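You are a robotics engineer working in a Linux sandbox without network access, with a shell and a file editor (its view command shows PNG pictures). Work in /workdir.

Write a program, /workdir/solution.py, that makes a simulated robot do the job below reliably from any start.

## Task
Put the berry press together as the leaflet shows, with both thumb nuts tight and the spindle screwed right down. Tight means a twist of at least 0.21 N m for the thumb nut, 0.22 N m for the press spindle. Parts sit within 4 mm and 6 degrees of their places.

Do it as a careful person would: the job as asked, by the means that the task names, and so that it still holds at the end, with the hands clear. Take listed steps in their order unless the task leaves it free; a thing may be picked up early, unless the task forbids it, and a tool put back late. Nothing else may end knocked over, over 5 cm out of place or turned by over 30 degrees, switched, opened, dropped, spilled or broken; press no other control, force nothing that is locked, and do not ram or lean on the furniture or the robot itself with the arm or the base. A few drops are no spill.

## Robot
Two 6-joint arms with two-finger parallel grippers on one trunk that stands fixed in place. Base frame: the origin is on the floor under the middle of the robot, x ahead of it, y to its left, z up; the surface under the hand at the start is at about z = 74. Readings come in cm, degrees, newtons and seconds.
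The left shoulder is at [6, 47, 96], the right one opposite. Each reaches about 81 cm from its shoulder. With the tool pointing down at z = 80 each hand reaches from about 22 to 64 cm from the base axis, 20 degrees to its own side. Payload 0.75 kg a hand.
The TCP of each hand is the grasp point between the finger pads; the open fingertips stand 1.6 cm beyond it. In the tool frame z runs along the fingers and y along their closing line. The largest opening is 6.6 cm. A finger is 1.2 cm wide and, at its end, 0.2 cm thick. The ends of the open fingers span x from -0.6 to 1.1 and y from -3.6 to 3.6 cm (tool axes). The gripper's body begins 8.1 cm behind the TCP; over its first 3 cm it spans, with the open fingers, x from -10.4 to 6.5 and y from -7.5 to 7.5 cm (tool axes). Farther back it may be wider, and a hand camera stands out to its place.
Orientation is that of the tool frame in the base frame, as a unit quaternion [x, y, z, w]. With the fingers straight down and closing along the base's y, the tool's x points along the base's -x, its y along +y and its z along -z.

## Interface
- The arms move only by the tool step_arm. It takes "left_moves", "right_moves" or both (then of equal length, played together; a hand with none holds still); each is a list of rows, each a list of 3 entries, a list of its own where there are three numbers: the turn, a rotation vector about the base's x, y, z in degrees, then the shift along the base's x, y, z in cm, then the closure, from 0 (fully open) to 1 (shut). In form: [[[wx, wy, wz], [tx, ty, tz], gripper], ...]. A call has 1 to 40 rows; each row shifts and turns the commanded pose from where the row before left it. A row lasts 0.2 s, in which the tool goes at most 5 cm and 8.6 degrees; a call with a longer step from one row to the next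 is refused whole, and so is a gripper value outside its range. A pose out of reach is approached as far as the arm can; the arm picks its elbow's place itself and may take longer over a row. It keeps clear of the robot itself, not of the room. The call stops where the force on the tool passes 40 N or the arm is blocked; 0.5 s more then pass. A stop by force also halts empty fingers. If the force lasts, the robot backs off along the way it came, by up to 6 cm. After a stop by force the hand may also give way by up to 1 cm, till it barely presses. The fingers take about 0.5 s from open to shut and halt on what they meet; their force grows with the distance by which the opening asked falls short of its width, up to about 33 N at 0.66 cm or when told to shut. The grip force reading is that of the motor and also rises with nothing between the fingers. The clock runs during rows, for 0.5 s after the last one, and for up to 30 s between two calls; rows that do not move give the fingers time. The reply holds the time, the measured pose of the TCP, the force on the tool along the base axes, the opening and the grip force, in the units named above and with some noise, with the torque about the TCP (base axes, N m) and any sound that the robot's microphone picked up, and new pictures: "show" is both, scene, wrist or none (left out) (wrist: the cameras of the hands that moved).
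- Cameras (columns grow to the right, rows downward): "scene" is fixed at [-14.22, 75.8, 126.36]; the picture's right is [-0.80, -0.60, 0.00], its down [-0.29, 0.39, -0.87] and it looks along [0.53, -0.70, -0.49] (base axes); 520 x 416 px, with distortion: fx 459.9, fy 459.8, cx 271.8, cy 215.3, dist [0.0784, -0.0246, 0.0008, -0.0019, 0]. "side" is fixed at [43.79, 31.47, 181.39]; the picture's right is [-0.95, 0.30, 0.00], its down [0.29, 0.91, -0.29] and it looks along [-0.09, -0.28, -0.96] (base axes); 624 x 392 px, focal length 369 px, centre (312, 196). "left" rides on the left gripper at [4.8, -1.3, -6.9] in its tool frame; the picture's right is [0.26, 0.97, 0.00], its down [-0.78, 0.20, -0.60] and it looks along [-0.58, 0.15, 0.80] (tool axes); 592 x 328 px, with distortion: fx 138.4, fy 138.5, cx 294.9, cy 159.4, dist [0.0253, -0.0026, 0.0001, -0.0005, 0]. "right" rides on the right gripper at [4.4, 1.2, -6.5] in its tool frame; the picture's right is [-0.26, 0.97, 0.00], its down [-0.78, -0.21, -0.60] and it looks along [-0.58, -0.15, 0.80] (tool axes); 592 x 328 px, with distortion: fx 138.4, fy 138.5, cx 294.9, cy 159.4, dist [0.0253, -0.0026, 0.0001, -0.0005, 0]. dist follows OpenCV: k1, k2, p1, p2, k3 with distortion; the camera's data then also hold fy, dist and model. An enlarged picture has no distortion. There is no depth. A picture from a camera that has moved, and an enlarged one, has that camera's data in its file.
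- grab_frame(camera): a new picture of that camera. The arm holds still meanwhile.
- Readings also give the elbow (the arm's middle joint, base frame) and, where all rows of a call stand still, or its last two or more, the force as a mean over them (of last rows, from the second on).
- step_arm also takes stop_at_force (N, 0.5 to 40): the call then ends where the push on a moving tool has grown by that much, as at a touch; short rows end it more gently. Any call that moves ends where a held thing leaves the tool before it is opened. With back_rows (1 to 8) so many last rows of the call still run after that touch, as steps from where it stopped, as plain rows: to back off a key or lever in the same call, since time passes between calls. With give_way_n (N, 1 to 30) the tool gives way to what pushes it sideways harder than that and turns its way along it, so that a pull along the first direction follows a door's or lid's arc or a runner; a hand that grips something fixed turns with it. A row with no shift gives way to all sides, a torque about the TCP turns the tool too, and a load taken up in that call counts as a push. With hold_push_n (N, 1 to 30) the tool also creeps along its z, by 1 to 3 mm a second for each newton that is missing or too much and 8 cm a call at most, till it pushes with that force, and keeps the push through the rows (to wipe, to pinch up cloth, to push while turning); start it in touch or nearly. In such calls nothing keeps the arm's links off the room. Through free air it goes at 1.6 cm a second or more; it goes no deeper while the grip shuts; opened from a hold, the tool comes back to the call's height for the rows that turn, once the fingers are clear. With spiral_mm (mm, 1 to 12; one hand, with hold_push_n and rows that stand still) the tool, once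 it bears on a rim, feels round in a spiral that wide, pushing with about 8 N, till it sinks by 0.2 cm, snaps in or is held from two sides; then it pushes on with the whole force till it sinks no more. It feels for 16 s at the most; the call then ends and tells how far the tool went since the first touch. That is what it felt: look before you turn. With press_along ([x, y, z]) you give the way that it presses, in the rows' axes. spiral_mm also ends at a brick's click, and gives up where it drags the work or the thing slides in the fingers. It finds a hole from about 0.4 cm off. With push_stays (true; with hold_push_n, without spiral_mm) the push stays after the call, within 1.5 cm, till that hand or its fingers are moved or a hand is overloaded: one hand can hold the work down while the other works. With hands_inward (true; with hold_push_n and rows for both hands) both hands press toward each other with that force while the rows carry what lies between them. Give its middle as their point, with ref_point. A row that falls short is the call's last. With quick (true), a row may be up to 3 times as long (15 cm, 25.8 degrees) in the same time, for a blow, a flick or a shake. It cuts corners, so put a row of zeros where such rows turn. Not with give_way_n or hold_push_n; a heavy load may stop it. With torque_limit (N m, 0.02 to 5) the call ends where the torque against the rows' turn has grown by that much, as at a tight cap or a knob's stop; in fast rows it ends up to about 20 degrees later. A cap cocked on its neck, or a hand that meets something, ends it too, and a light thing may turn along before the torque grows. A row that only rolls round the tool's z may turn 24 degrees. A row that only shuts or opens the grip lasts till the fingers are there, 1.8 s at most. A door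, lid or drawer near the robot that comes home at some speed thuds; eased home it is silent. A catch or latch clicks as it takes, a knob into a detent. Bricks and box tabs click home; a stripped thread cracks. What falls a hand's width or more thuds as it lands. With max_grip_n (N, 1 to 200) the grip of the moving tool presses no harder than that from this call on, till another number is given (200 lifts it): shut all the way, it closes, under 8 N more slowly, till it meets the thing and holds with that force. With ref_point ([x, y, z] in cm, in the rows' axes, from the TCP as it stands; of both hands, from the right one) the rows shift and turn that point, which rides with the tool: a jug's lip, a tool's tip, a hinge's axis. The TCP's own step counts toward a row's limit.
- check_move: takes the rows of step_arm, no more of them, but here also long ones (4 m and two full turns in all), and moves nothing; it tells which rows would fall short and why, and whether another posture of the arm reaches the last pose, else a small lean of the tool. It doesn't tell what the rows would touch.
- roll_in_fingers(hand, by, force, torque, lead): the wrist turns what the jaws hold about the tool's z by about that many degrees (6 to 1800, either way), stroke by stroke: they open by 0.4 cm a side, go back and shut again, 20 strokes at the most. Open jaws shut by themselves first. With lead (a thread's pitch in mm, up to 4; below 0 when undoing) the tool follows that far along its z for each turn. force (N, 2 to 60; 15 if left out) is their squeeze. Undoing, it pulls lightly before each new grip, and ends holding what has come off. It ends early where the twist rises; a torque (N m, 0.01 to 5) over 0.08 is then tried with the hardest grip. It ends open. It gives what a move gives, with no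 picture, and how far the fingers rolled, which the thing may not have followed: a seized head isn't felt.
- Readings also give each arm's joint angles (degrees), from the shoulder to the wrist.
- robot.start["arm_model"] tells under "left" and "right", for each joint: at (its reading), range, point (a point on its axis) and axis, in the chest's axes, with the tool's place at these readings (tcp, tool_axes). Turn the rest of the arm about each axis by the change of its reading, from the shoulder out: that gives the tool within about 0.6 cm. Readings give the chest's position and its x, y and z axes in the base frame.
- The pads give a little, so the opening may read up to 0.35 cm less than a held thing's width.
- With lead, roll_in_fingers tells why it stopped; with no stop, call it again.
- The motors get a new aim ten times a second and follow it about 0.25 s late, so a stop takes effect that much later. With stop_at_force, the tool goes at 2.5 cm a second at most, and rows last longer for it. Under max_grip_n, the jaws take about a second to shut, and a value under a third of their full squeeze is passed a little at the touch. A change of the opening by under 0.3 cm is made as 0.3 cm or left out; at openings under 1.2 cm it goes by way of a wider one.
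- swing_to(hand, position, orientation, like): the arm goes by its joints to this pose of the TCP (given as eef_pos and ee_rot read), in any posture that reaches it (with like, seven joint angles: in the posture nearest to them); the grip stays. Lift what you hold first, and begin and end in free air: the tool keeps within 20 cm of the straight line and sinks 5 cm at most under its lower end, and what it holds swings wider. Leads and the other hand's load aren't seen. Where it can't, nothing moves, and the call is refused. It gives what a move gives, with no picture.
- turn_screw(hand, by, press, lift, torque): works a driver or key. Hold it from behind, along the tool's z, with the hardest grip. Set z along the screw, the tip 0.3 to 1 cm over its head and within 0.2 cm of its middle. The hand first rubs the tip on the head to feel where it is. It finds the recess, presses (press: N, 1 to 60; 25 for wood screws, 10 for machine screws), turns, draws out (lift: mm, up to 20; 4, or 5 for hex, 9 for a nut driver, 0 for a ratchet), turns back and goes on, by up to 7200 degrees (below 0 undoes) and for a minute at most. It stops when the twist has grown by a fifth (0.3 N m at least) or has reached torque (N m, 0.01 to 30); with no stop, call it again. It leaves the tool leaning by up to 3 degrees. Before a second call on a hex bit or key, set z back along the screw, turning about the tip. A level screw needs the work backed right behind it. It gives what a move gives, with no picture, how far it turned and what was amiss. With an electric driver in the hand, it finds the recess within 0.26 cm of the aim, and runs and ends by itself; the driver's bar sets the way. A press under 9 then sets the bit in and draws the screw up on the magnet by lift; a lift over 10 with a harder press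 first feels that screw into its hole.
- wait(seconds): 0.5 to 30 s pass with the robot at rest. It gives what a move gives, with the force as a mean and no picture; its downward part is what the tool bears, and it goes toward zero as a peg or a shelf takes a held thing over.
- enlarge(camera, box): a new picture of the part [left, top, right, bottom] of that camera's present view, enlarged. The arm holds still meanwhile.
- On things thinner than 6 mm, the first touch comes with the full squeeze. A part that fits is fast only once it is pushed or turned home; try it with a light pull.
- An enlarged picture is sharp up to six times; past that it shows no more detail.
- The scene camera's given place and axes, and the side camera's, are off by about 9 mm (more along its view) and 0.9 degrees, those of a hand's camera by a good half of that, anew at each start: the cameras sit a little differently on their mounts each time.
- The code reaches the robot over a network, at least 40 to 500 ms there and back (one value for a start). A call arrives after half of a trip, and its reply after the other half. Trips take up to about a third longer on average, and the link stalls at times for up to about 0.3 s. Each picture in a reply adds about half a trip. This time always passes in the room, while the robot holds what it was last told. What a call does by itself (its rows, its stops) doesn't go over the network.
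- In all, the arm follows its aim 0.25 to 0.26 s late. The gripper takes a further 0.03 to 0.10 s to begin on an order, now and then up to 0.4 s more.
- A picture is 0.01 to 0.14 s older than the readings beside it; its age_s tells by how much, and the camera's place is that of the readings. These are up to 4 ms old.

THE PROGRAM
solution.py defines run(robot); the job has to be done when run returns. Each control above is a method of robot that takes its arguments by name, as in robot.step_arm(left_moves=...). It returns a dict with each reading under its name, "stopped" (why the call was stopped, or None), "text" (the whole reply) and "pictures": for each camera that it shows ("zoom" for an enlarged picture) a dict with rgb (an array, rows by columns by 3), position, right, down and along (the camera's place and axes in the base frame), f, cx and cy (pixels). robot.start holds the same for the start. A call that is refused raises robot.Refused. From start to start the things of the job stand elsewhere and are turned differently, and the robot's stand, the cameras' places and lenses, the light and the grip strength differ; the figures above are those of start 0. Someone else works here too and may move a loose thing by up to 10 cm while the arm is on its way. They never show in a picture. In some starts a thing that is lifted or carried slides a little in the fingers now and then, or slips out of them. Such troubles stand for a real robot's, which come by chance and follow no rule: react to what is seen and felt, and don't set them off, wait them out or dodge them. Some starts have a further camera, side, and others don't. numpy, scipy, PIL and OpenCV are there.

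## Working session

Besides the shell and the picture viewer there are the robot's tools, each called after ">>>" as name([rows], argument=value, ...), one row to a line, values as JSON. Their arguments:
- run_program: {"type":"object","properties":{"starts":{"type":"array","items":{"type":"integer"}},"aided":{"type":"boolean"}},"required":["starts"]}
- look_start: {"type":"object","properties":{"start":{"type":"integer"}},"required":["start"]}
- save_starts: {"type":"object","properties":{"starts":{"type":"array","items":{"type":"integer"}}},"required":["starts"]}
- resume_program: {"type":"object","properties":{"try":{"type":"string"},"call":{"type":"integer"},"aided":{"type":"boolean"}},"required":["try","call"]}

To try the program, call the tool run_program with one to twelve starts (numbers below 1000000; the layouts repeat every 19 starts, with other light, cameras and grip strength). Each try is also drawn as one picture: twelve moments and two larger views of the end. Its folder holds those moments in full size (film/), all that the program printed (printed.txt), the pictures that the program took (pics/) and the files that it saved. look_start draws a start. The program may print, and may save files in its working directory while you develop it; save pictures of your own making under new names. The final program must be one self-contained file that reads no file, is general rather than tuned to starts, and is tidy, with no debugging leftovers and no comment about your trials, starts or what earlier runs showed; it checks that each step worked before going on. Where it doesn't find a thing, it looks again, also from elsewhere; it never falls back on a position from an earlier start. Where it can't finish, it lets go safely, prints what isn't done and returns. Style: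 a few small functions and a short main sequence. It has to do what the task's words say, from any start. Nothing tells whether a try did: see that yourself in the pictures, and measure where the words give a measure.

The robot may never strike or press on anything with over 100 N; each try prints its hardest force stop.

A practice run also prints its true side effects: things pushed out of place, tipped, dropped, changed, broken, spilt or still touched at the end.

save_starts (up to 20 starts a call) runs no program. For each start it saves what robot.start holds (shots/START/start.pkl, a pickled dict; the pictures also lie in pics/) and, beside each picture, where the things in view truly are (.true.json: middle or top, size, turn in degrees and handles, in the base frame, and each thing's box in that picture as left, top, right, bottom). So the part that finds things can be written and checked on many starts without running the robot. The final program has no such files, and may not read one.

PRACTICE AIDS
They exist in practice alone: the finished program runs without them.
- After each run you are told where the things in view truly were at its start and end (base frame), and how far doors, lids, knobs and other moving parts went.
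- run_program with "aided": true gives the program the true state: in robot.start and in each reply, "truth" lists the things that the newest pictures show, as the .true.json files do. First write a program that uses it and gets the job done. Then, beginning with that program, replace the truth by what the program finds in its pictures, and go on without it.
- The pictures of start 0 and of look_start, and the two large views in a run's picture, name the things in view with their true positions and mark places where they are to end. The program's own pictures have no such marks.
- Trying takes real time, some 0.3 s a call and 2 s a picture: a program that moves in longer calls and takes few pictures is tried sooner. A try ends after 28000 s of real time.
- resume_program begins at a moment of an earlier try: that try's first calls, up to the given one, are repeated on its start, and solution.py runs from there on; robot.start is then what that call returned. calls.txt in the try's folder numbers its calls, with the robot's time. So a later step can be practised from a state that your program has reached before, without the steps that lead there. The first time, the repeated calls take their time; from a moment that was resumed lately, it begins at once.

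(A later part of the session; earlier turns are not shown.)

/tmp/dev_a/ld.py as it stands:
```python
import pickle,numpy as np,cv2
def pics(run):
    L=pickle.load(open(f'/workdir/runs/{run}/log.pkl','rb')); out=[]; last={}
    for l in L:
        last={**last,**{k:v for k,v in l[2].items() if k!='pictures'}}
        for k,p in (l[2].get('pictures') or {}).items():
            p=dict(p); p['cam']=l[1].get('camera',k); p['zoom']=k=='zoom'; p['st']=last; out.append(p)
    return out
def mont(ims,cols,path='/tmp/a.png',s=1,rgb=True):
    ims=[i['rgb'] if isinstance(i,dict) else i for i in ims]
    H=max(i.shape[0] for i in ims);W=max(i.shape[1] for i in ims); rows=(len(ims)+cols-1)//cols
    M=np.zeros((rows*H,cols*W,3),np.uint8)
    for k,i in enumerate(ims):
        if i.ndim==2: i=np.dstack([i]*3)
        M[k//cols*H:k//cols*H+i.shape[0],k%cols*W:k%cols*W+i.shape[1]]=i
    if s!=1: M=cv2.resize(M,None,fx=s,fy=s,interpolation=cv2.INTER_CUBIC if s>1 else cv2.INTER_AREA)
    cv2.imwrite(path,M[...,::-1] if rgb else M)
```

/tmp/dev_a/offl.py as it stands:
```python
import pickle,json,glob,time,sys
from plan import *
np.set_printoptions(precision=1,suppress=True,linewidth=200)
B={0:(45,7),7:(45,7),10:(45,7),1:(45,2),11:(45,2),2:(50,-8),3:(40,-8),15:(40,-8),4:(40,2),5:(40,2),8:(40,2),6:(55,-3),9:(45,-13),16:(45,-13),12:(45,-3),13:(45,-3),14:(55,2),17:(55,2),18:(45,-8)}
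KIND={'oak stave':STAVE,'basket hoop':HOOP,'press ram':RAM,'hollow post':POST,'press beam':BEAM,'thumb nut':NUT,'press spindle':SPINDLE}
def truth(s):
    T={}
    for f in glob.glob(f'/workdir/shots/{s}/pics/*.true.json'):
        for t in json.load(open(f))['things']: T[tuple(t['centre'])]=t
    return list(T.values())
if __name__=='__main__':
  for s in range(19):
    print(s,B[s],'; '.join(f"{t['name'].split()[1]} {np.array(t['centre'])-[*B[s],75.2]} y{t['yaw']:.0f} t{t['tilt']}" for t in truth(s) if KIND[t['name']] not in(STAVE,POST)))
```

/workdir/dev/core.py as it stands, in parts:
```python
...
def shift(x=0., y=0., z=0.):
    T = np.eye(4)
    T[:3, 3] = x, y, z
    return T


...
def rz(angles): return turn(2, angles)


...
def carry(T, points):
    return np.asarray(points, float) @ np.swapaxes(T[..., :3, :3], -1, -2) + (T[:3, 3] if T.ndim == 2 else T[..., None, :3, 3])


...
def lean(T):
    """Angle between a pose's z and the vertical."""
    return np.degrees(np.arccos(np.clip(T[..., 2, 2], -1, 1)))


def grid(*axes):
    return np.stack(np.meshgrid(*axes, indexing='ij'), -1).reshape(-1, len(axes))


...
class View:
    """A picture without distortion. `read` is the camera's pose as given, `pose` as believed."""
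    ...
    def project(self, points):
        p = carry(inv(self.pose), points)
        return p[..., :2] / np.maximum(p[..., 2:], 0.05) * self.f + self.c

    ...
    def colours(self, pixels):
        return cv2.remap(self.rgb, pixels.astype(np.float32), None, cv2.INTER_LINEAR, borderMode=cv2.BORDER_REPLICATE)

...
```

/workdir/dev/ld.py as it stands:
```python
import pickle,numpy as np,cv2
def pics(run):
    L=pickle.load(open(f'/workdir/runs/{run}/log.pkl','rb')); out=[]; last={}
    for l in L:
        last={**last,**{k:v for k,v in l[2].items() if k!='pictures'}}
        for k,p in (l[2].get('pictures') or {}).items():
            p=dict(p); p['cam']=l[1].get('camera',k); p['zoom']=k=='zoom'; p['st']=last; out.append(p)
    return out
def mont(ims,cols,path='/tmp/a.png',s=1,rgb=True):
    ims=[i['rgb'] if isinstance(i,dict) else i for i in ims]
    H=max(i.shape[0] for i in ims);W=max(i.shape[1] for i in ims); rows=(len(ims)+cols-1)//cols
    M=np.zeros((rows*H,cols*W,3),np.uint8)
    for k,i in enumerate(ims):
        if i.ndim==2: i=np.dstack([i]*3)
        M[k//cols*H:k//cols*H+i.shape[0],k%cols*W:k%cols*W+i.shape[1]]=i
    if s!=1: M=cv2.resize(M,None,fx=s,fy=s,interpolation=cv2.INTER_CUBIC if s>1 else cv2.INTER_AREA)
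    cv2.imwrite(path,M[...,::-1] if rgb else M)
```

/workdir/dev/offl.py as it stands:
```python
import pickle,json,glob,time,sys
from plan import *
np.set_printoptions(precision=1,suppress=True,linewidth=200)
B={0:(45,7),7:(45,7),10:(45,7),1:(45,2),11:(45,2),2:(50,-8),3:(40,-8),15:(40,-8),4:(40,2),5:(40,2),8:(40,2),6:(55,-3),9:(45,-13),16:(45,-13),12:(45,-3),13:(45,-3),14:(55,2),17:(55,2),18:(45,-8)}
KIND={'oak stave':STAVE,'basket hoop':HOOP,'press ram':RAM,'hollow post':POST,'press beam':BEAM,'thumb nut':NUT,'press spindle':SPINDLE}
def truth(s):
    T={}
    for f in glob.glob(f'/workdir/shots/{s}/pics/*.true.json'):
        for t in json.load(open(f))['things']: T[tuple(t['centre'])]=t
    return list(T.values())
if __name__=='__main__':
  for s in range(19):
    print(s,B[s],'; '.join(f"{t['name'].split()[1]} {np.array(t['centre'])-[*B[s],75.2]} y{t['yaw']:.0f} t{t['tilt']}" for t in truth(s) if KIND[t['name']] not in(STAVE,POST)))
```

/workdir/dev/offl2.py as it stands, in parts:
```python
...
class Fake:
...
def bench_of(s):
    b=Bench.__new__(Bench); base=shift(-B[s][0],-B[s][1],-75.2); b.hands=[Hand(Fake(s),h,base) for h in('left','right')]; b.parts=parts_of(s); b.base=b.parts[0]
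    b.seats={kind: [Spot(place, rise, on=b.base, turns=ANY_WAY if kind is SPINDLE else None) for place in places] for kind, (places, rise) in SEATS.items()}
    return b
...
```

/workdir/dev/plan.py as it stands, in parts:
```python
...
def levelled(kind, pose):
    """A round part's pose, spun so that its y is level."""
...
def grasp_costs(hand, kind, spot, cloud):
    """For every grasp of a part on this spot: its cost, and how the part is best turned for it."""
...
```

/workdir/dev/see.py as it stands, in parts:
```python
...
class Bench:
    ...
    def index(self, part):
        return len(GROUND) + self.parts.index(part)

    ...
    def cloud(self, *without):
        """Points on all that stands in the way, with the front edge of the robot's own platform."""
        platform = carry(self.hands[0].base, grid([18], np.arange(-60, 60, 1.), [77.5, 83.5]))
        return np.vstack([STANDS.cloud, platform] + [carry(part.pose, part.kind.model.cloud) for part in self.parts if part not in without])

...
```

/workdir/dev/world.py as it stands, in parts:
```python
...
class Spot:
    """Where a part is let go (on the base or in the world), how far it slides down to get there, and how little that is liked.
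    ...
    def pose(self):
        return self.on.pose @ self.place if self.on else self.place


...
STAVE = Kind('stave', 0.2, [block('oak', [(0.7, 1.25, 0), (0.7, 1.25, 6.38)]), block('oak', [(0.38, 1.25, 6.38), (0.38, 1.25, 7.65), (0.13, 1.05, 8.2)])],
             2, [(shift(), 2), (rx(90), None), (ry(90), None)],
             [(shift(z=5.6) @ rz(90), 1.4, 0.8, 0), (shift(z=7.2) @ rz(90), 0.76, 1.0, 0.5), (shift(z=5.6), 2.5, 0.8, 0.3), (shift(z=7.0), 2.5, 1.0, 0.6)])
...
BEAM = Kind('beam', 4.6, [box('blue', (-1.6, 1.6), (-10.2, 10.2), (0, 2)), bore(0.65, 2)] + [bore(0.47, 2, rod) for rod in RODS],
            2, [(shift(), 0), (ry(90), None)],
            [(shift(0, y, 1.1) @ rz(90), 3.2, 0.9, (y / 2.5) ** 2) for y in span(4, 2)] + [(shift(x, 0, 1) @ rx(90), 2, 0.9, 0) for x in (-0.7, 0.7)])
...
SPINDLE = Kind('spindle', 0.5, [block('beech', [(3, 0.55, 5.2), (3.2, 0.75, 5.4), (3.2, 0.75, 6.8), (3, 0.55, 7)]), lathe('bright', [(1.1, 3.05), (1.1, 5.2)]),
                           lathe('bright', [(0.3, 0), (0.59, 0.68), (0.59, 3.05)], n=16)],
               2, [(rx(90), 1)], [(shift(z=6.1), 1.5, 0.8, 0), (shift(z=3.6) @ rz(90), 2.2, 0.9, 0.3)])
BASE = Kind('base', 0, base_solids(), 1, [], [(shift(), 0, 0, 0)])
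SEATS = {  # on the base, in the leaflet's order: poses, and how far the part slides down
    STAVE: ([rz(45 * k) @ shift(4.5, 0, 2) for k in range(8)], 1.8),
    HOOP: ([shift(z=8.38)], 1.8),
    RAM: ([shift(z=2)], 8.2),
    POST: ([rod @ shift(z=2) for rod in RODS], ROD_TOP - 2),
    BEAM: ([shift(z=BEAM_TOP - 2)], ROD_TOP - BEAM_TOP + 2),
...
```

```bash
cd /workdir/dev; cat > offl4.py <<'E'
from offl2 import *
import plan as P
def table(b,k,up,play):
    seat=b.seats[STAVE][k]; out=[]
    fixed=b.cloud(*[p for p in b.parts if p.kind is STAVE])
    nb=[carry(b.seats[STAVE][(k+d)%8].pose,STAVE.model.cloud) for d in (-1,1)]
    rest=np.vstack([carry(b.seats[STAVE][(k+d)%8].pose,STAVE.model.cloud) for d in range(2,7)])
    P.PLAY=play
    spot=Spot(shift(z=up)@seat.place,1.8-up,on=b.base)
    for extra in ([],[nb[0]],[nb[1]],nb):
        c=np.array([grasp_costs(h,STAVE,spot,np.vstack([fixed,rest,*extra]))[0]+STAVE.costs for h in b.hands]); h,g=np.unravel_index(c.argmin(),c.shape)
        out.append(f"{'LR'[h]}{STAVE.widths[g]*10:.0f}/{180-lean(STAVE.grasps[g]):.0f}:{c[h,g]:.0f}" if np.isfinite(c.min()) else '--')
    return ' '.join(out)
for s in map(int,sys.argv[1:]):
    b=bench_of(s); print(B[s])
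    for k in (0,1,7,2,6,4,3,5):
        print(' ',k,' | '.join(table(b,k,up,play) for up,play in ((0,.9),(0,.6),(.8,.9),(.8,.6))))
E
(python offl4.py 1 14 > /tmp/o1 &  python offl4.py 6 0 > /tmp/o2; wait); cat /tmp/o1 /tmp/o2
```

```text
(45, 2)
  0 L14/22:2 L14/22:2 -- -- | L14/22:2 L14/22:2 -- -- | L14/22:2 L14/22:2 L14/22:3 L14/22:3 | L14/22:2 L14/22:2 L14/22:3 L14/22:3
  1 R25/30:2 -- -- -- | R25/30:2 -- -- -- | R25/30:2 -- -- -- | R25/30:2 -- -- --
  7 L25/22:1 -- -- -- | L25/22:1 -- -- -- | L25/30:1 -- -- -- | L25/30:1 -- -- --
  2 L25/7:2 L14/30:3 L8/0:3 L8/0:3 | L25/7:2 L8/0:2 L8/0:2 L8/0:2 | L25/7:1 L14/30:3 L8/0:3 L8/0:3 | L25/7:1 L8/0:2 L8/0:2 L8/0:2
  6 L25/30:2 R25/68:12 R14/30:4 R25/68:12 | L25/30:2 R25/45:5 R14/30:4 R25/45:5 | L25/30:1 R25/52:10 R14/38:2 R25/52:10 | L25/30:1 R25/30:4 R14/38:2 R25/30:4
  4 L14/8:0 L14/8:1 L14/8:0 L14/8:1 | L14/8:0 R14/15:1 L14/8:0 L14/8:1 | L14/8:0 L14/8:0 L14/8:0 L14/8:0 | L14/8:0 L14/8:0 L14/8:0 L14/8:0
  3 L14/8:1 L14/8:1 L14/8:1 L14/8:1 | L14/8:1 L14/8:1 L8/0:1 L8/0:1 | L14/0:0 L14/0:0 L14/0:0 L14/0:0 | L14/0:0 L14/0:0 L14/0:0 L14/0:0
  5 L14/15:0 L14/15:2 L14/15:0 L14/15:2 | L14/15:0 L14/8:3 L14/15:0 L14/8:3 | L14/15:0 L14/15:1 L14/15:0 L14/15:1 | L14/15:0 L14/15:1 L14/15:0 L14/15:1
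(55, 2)
  0 L25/52:8 -- -- -- | L25/52:7 -- -- -- | L25/52:7 -- -- -- | L25/52:7 -- -- --
  1 -- -- -- -- | -- -- -- -- | -- -- -- -- | -- -- -- --
  7 -- -- -- -- | -- -- -- -- | L25/45:6 -- -- -- | L25/45:6 -- -- --
  2 L14/30:3 L14/30:3 L25/68:11 L25/68:11 | L14/30:2 L14/30:2 L25/45:5 L25/45:5 | L25/38:2 L14/38:3 L25/45:5 L25/52:9 | L14/38:2 L14/38:2 L25/38:3 L25/38:4
  6 R25/52:4 R25/68:11 R25/68:11 R25/68:11 | R25/52:4 R25/45:5 R25/45:5 R25/45:5 | R14/38:3 R25/60:9 R14/38:3 R25/60:9 | R14/38:3 R25/45:5 R14/38:3 R25/45:5
  4 L25/30:2 R25/68:11 L14/22:3 R25/68:11 | L25/30:2 L25/38:5 L14/22:3 L25/38:5 | L25/30:2 L14/22:4 L14/22:3 L14/22:4 | L25/30:2 L25/38:4 L14/22:3 L25/38:4
  3 L25/22:1 -- -- -- | L25/22:1 L25/38:5 L25/38:5 L25/38:5 | L25/22:1 R14/38:3 L25/38:6 -- | L25/22:1 R14/38:2 L25/22:3 L25/30:3
  5 R25/30:1 -- L14/30:2 -- | R25/30:1 R25/38:4 L14/30:2 R25/38:4 | L14/30:1 -- L14/30:1 -- | L14/30:1 R25/30:3 L14/30:1 R25/30:3
(55, -3)
  0 R25/52:7 -- -- -- | R25/52:7 -- -- -- | R25/52:6 -- -- -- | R25/52:6 -- -- --
  1 R25/38:4 -- -- -- | R25/38:4 -- -- -- | R25/38:3 -- -- -- | R25/38:3 -- -- --
  7 -- -- -- -- | -- -- -- -- | -- -- -- -- | -- -- -- --
  2 L25/52:4 L25/68:11 L25/68:11 L25/68:11 | L25/52:4 L25/52:5 L25/52:5 L25/52:5 | L25/52:4 L14/38:4 L25/52:6 L25/60:9 | L25/52:4 L14/38:4 L25/52:4 L25/52:5
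  6 R25/45:4 R25/68:11 R14/30:4 R25/68:11 | R14/30:4 R25/45:5 R14/30:4 R25/45:5 | R14/38:2 R25/52:9 R14/38:2 R25/52:9 | R14/38:2 R25/38:4 R14/38:2 R25/38:4
  4 R25/30:1 R14/22:2 -- -- | R25/30:1 R14/22:2 R25/38:5 R25/38:5 | R25/30:1 R14/22:2 R14/22:3 R14/22:3 | R25/30:1 R14/22:2 R25/30:3 R14/22:3
  3 L25/30:1 R14/30:2 -- -- | L25/30:1 R14/30:2 L25/38:4 L25/38:4 | R14/30:1 R14/30:1 L25/38:5 L25/45:11 | R14/30:1 R14/30:1 L25/30:3 L25/30:3
  5 R25/22:1 -- -- -- | R25/22:1 R25/38:5 R25/38:5 R25/38:5 | R25/22:1 -- L14/38:3 -- | R25/22:1 R25/30:3 R25/22:3 R25/30:3
(45, 7)
  0 L14/15:1 L14/15:1 L14/8:2 L14/8:2 | L14/15:1 L14/15:1 L14/8:2 L14/8:2 | L14/22:1 L14/22:1 L14/15:1 L14/15:1 | L14/22:1 L14/22:1 L14/15:1 L14/15:1
  1 L25/15:1 -- -- -- | L25/15:1 L25/38:6 L25/38:6 L25/38:6 | L25/15:1 L8/0:1 L8/0:1 L8/0:1 | L25/15:1 L8/0:1 L8/0:1 L8/0:1
  7 L25/15:1 -- -- -- | L25/15:1 -- -- -- | L25/15:1 -- -- -- | L25/15:1 -- -- --
  2 L25/8:1 L8/0:2 L8/0:2 L8/0:2 | L8/0:1 L8/0:1 L8/0:1 L8/0:1 | L25/7:1 L8/0:2 L8/0:2 L8/0:2 | L25/7:1 L8/0:1 L8/0:1 L8/0:1
  6 L25/15:1 R25/68:12 L14/30:4 R25/68:12 | L25/15:1 R25/45:5 L14/30:4 R25/45:5 | L25/15:1 R25/52:9 L14/38:2 R25/52:9 | L25/15:1 R25/30:3 L14/38:2 R25/30:3
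  4 L14/0:0 L14/0:0 L14/0:0 L14/0:0 | L14/0:0 L14/0:0 L14/0:0 L14/0:0 | L14/0:0 L14/0:0 L14/0:0 L14/0:0 | L14/0:0 L14/0:0 L14/0:0 L14/0:0
  3 L14/8:0 L14/8:0 L14/8:1 L14/8:1 | L14/8:0 L14/8:0 L8/0:1 L8/0:1 | L14/0:0 L14/0:0 L14/0:0 L14/0:0 | L14/0:0 L14/0:0 L14/0:0 L14/0:0
  5 L14/8:0 L14/8:1 L14/8:0 L14/8:1 | L14/8:0 L14/8:1 L14/8:0 L14/8:1 | L14/8:0 L14/8:0 L14/8:0 L14/8:0 | L14/8:0 L14/8:0 L14/8:0 L14/8:0
```

```bash
cd /workdir/dev; cat > offl5.py <<'E'
from offl2 import *
import plan as P
def order(b,up):
    seats=list(range(8)); S=b.seats[STAVE]; fixed=b.cloud(*[p for p in b.parts if p.kind is not BASE]); out=[]; memo={}
    def cost(k):
        key=(k,frozenset(seats))
        cloud=np.vstack([fixed]+[carry(S[j].pose,STAVE.model.cloud) for j in seats if j!=k])
        spot=Spot(shift(z=up)@S[k].place,1.8-up,on=b.base)
        c=np.array([grasp_costs(h,STAVE,spot,cloud)[0]+STAVE.costs for h in b.hands]); h,g=np.unravel_index(c.argmin(),c.shape)
        return c.min(),k,f"{k}{'LR'[h]}{STAVE.widths[g]*10:.0f}/{180-lean(STAVE.grasps[g]):.0f}"
    while seats:
        c=sorted(cost(k) for k in seats)
        if not np.isfinite(c[0][0]): return np.inf,out
        lim=max([c[0][0]]+[o[0] for o in out])
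        for x in c:
            if x[0]<=lim: out.append(x); seats.remove(x[1])
    return max(out)[0],out
P.PLAY=float(sys.argv[1]); up=float(sys.argv[2]); b=bench_of(1)
for yaw in (0,22.5,-22.5):
  for y in (0,-4,-8,-13):
    line=f'yaw {yaw} y {y}:'
    for x in (38,41,44,47,50.5,55):
        for h in b.hands: h.base=rz(-yaw)@shift(-x,-y,-75.2)
        c,o=order(b,up); line+=f' {x}: {c:4.1f} {max(o)[2] if np.isfinite(c) else "":9}'
    print(line,flush=True)
E
time (python offl5.py .7 0 > /tmp/o1 &  python offl5.py .7 .6 > /tmp/o2; wait); cat /tmp/o1; echo; cat /tmp/o2
```

```text
yaw 0 y 0: 38:  2.5 0L14/8    41:  5.5 0L14/15   44:  inf           47:  inf           50.5:  inf           55:  inf          
yaw 0 y -4: 38:  1.8 2R14/38   41:  1.8 2R14/38   44:  6.1 0R14/15   47:  inf           50.5:  inf           55:  inf          
yaw 0 y -8: 38:  1.3 6R25/8    41:  1.4 6R8/0     44:  1.9 2R14/38   47:  6.0 0R14/15   50.5:  inf           55:  inf          
yaw 0 y -13: 38:  1.3 6R25/8    41:  1.2 6R25/8    44:  1.3 7R14/15   47:  2.0 2R14/38   50.5:  6.1 0R14/15   55:  inf          
yaw 22.5 y 0: 38:  1.4 2L8/0     41:  2.2 1L8/0     44:  5.0 0L14/15   47:  5.9 1L25/52   50.5:  inf           55:  inf          
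yaw 22.5 y -4: 38:  1.8 2L14/38   41:  2.7 7R8/0     44:  5.9 1L25/52   47:  inf           50.5:  inf           55:  inf          
yaw 22.5 y -8: 38:  1.4 6R8/0     41:  1.4 2R8/0     44:  2.2 7R8/0     47:  inf           50.5:  inf           55:  inf          
yaw 22.5 y -13: 38:  0.9 6R25/8    41:  0.9 6R25/8    44:  1.4 7R14/8    47:  1.7 7R8/0     50.5:  inf           55:  inf          
yaw -22.5 y 0: 38:  1.4 6R8/0     41:  2.2 7R8/0     44:  5.9 7R25/52   47:  5.9 7R25/52   50.5:  inf           55:  inf          
yaw -22.5 y -4: 38:  1.4 6R8/0     41:  1.4 6R8/0     44:  1.8 2L14/38   47:  3.5 7R8/0     50.5:  6.4 7R25/52   55:  inf          
yaw -22.5 y -8: 38:  1.5 6R8/0     41:  1.4 6R8/0     44:  1.4 6R8/0     47:  1.5 2L14/38   50.5:  5.8 7R25/52   55:  inf          
yaw -22.5 y -13: 38:  1.5 6R8/0     41:  1.4 6R8/0     44:  1.4 6R8/0     47:  1.4 6R8/0     50.5:  1.7 2R14/38   55:  7.6 7R25/45  

yaw 0 y 0: 38:  1.4 2L8/0     41:  2.6 0L14/15   44:  6.2 0L14/22   47:  inf           50.5:  inf           55:  inf          
yaw 0 y -4: 38:  1.8 2R14/38   41:  1.8 2R14/38   44:  2.1 7L25/38   47:  6.9 0R14/22   50.5:  inf           55:  inf          
yaw 0 y -8: 38:  0.8 6R25/7    41:  1.4 1R14/8    44:  1.9 2R14/38   47:  1.9 0R14/15   50.5:  inf           55:  inf          
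yaw 0 y -13: 38:  0.9 6R25/7    41:  0.9 6R25/7    44:  0.9 7R8/0     47:  2.0 2R14/38   50.5:  2.0 0R14/15   55:  inf          
yaw 22.5 y 0: 38:  1.4 7L14/30   41:  2.1 6R14/38   44:  2.1 0L14/15   47:  5.1 0L14/22   50.5:  inf           55:  inf          
yaw 22.5 y -4: 38:  1.8 2L14/38   41:  2.3 7R14/0    44:  5.8 0L14/22   47:  inf           50.5:  inf           55:  inf          
yaw 22.5 y -8: 38:  0.9 7R8/0     41:  1.3 1R14/0    44:  2.1 2R14/38   47:  inf           50.5:  inf           55:  inf          
yaw 22.5 y -13: 38:  0.8 6R25/0    41:  0.8 6R25/0    44:  0.9 7R8/0     47:  1.5 2R8/0     50.5:  inf           55:  inf          
yaw -22.5 y 0: 38:  1.4 1R14/30   41:  2.1 2L14/38   44:  2.2 0R14/15   47:  4.5 7R25/45   50.5:  inf           55:  inf          
yaw -22.5 y -4: 38:  0.9 7R8/0     41:  1.2 1R14/22   44:  1.8 2L14/38   47:  1.8 0R14/15   50.5:  5.0 7R25/45   55:  inf          
yaw -22.5 y -8: 38:  0.8 6R25/7    41:  0.8 6R25/7    44:  1.2 1R14/22   47:  1.5 2L14/38   50.5:  2.3 2L14/45   55:  inf          
yaw -22.5 y -13: 38:  0.8 6R25/7    41:  0.8 6R25/7    44:  0.8 6R25/7    47:  1.1 1R14/22   50.5:  1.7 2R14/38   55:  4.3 7R25/45  
real	0m41.110s
user	1m19.150s
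sys	0m0.060s
```

```bash
cd /workdir; cd dev; cat > offl6.py <<'E'
from offl2 import *
for s,kind in [(s,SPINDLE) for s in (1,2,7,9,10,16,18,0,3,14,15)]+[(11,BEAM),(7,BEAM),(18,BEAM),(17,BEAM)]:
    b=bench_of(s); part=[p for p in b.parts if p.kind is kind][0]
    gone=[p for p in b.parts if p.kind is not BASE and list(SEATS).index(p.kind)<list(SEATS).index(kind)]
    cloud=b.cloud(part,*gone); spot=Spot(levelled(kind,part.pose))
    c=np.array([grasp_costs(h,kind,spot,cloud)[0] for h in b.hands]); 
    print(s,kind.name,part.middle,part.pose[:3,2],[f"{'LR'[h]}{kind.widths[g]*10:.0f}/{180-lean(part.pose@kind.grasps[g]):.0f}r{180-lean(kind.grasps[g]):.0f}:{c[h,g]:.0f}" for h,g in zip(*np.nonzero(np.isfinite(c)))][:8])
print([ (w,round(180-lean(g))) for g,w in zip(SPINDLE.grasps,SPINDLE.widths)])
E
python offl6.py
```

```text
1 spindle [  1.2 -31.6   1.1] [0.3 0.9 0. ] []
2 spindle [  7.2 -30.2   1.1] [ 1. -0.  0.] []
7 spindle [  6.7 -30.7   1.1] [-0.5  0.8  0. ] []
9 spindle [  2.7 -30.7   1.1] [0.5 0.9 0. ] []
10 spindle [  2.5 -31.3   1.1] [0.5 0.9 0. ] []
16 spindle [ 13.2 -30.4   0.2] [ 0.4  0.9 -0.2] []
18 spindle [  1.8 -31.6   1.1] [0.2 1.  0. ] []
0 spindle [  9.  -27.5   1.1] [-0.1 -1.   0. ] ['R22/165r105:3', 'R22/172r98:2', 'R22/180r90:1', 'R22/172r82:2', 'R22/165r75:2', 'R22/158r68:4', 'R22/22r68:4', 'R22/15r75:2']
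3 spindle [ 10.2 -28.7   1.1] [-0.9  0.4  0. ] ['R22/180r90:2', 'R22/172r82:2', 'R22/165r75:3', 'R22/158r68:4', 'R22/22r68:4', 'R22/15r75:2', 'R22/8r82:2']
14 spindle [ 10.7 -29.4   1.4] [ 0.8  0.5 -0.4] ['R22/98r150:3', 'R22/106r142:2', 'R22/113r135:1', 'R22/120r128:1', 'R22/15r128:3', 'R22/23r135:2', 'R22/30r142:3', 'R22/38r150:4']
15 spindle [ 11.5 -33.6   1.1] [-0.6  0.8  0. ] ['R22/172r82:2', 'R22/165r75:3', 'R22/158r68:4', 'R22/22r68:4', 'R22/15r75:2', 'R22/8r82:1']
11 beam [-7.8 40.1  0.5] [0.  0.5 0.8] []
7 beam [-10.2  40.    0.7] [0.  0.3 1. ] ['L32/64r60:12', 'L32/57r52:4', 'L32/50r45:3', 'L32/43r38:3', 'L32/37r30:3', 'L32/30r22:2', 'L32/25r15:2', 'L32/20r8:2']
18 beam [-21.8  29.9   0.4] [-1.  0.  0.] ['L20/168r90:2', 'L20/175r90:1', 'L20/177r90:1', 'L20/169r90:2', 'L20/12r90:2', 'L20/5r90:1', 'L20/3r90:1', 'L20/10r90:2']
17 beam [-21.4  15.6   0.4] [-1.  0.  0.] ['L20/35r90:2', 'L20/28r90:2', 'L20/20r90:1', 'L20/13r90:1', 'L20/5r90:1', 'L20/2r90:1', 'L20/10r90:1', 'L20/17r90:1']
[(np.float64(1.5), 75), (np.float64(1.5), 75), (np.float64(2.2), 180), (np.float64(2.2), 172), (np.float64(2.2), 165), (np.float64(2.2), 158), (np.float64(2.2), 150), (np.float64(2.2), 142), (np.float64(2.2), 135), (np.float64(2.2), 128), (np.float64(2.2), 120), (np.float64(2.2), 112), (np.float64(2.2), 105), (np.float64(2.2), 98), (np.float64(2.2), 90), (np.float64(2.2), 82), (np.float64(2.2), 75), (np.float64(2.2), 68), (np.float64(2.2), 68), (np.float64(2.2), 75), (np.float64(2.2), 82), (np.float64(2.2), 90), (np.float64(2.2), 97), (np.float64(2.2), 105), (np.float64(2.2), 113), (np.float64(2.2), 120), (np.float64(2.2), 128), (np.float64(2.2), 135), (np.float64(2.2), 142), (np.float64(2.2), 150), (np.float64(2.2), 158), (np.float64(2.2), 165), (np.float64(2.2), 172)]
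```

```bash
cd /workdir/dev; ls ../shots/*/pics/*side.png | tr '\n' ' '; cat > o12.py <<'E'
from offl2 import *
from ld import mont
ims=[]
for s in range(19):
    st=Fake(s).start
    if 'side' not in st['pictures']: continue
    v=View(st['pictures']['side']); base=shift(-B[s][0],-B[s][1],-75.2); v.pose=base@v.read
    P=grid(np.arange(45,-30,-.25),np.arange(55,-55,-.25),[-1.2]); px=v.project(P).reshape(300,440,2)
    im=v.colours(px).astype(np.uint8)
    for y in range(-40,41,10): cv2.line(im,(int((55-y)*4),0),(int((55-y)*4),8),(255,0,0)); cv2.putText(im,str(y),(int((55-y)*4)-8,20),0,.35,(255,0,0))
    cv2.putText(im,str(s),(5,290),0,.7,(255,0,0),2); ims.append(im)
print(len(ims)); mont(ims[:12],3)
E
python o12.py
```

```text
../shots/0/pics/000_side.png ../shots/1/pics/000_side.png ../shots/10/pics/000_side.png ../shots/11/pics/000_side.png ../shots/12/pics/000_side.png ../shots/13/pics/000_side.png ../shots/14/pics/000_side.png ../shots/15/pics/000_side.png ../shots/16/pics/000_side.png ../shots/17/pics/000_side.png ../shots/18/pics/000_side.png ../shots/2/pics/000_side.png ../shots/3/pics/000_side.png ../shots/4/pics/000_side.png ../shots/5/pics/000_side.png ../shots/6/pics/000_side.png ../shots/7/pics/000_side.png ../shots/8/pics/000_side.png ../shots/9/pics/000_side.png 19
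```

View /tmp/a.png

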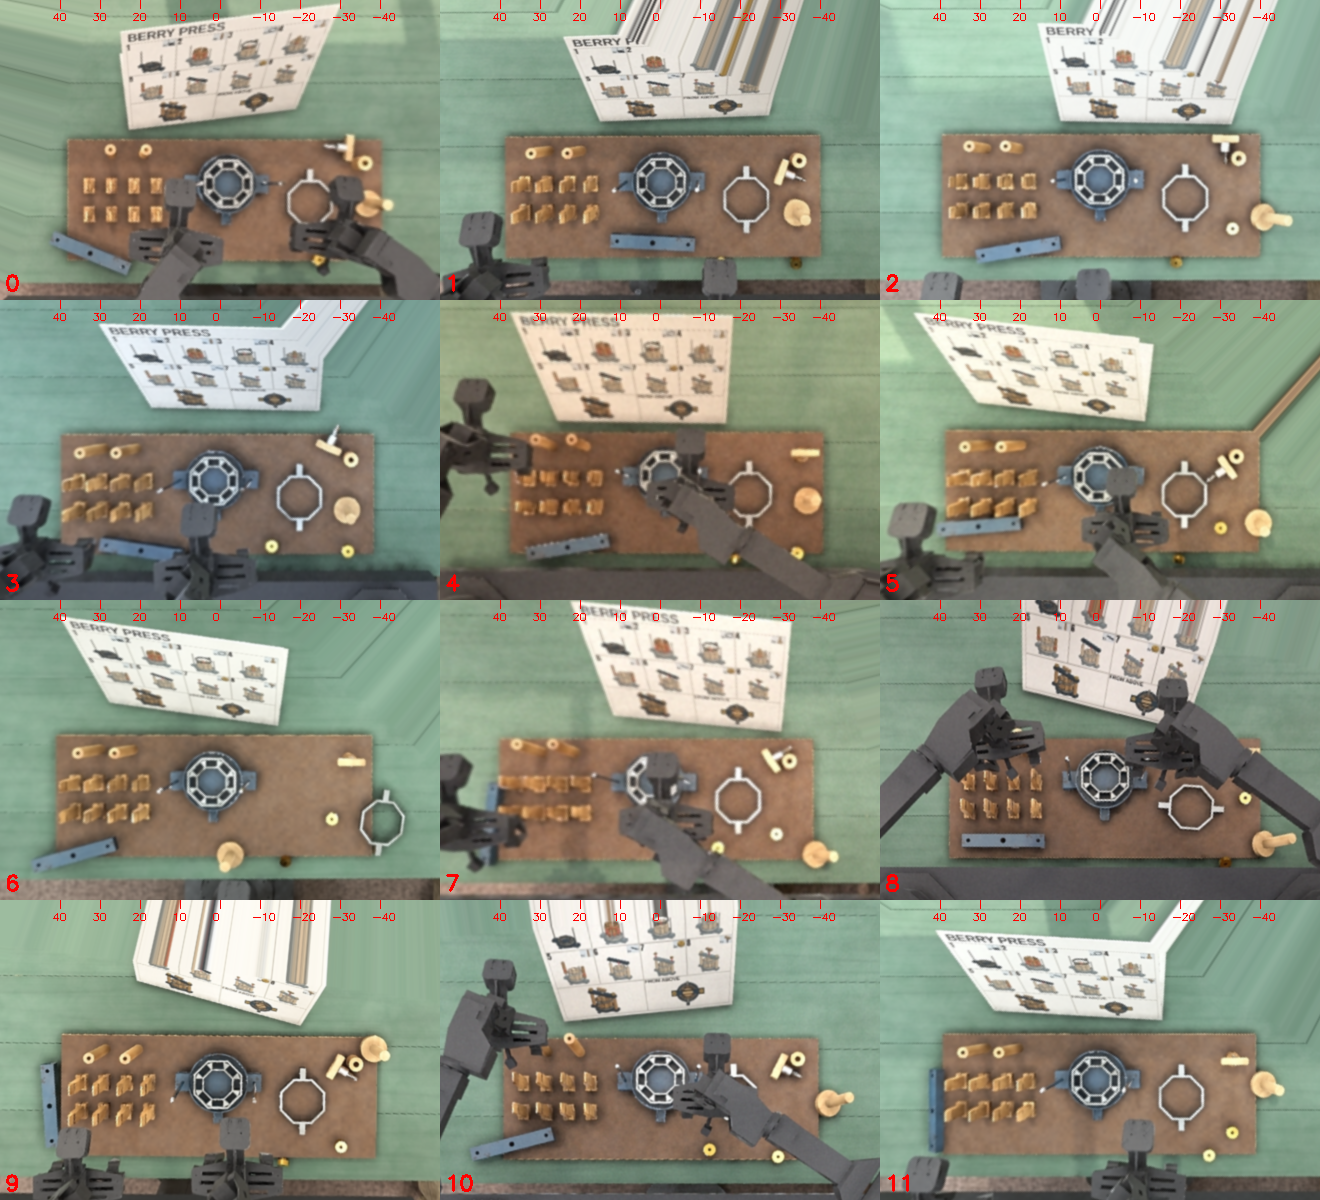

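```bash
cd /workdir/dev; sed -i 's/mont(ims\[:12\],3)/mont(ims[12:],3)/' o12.py; python o12.py
```

```text
19
```

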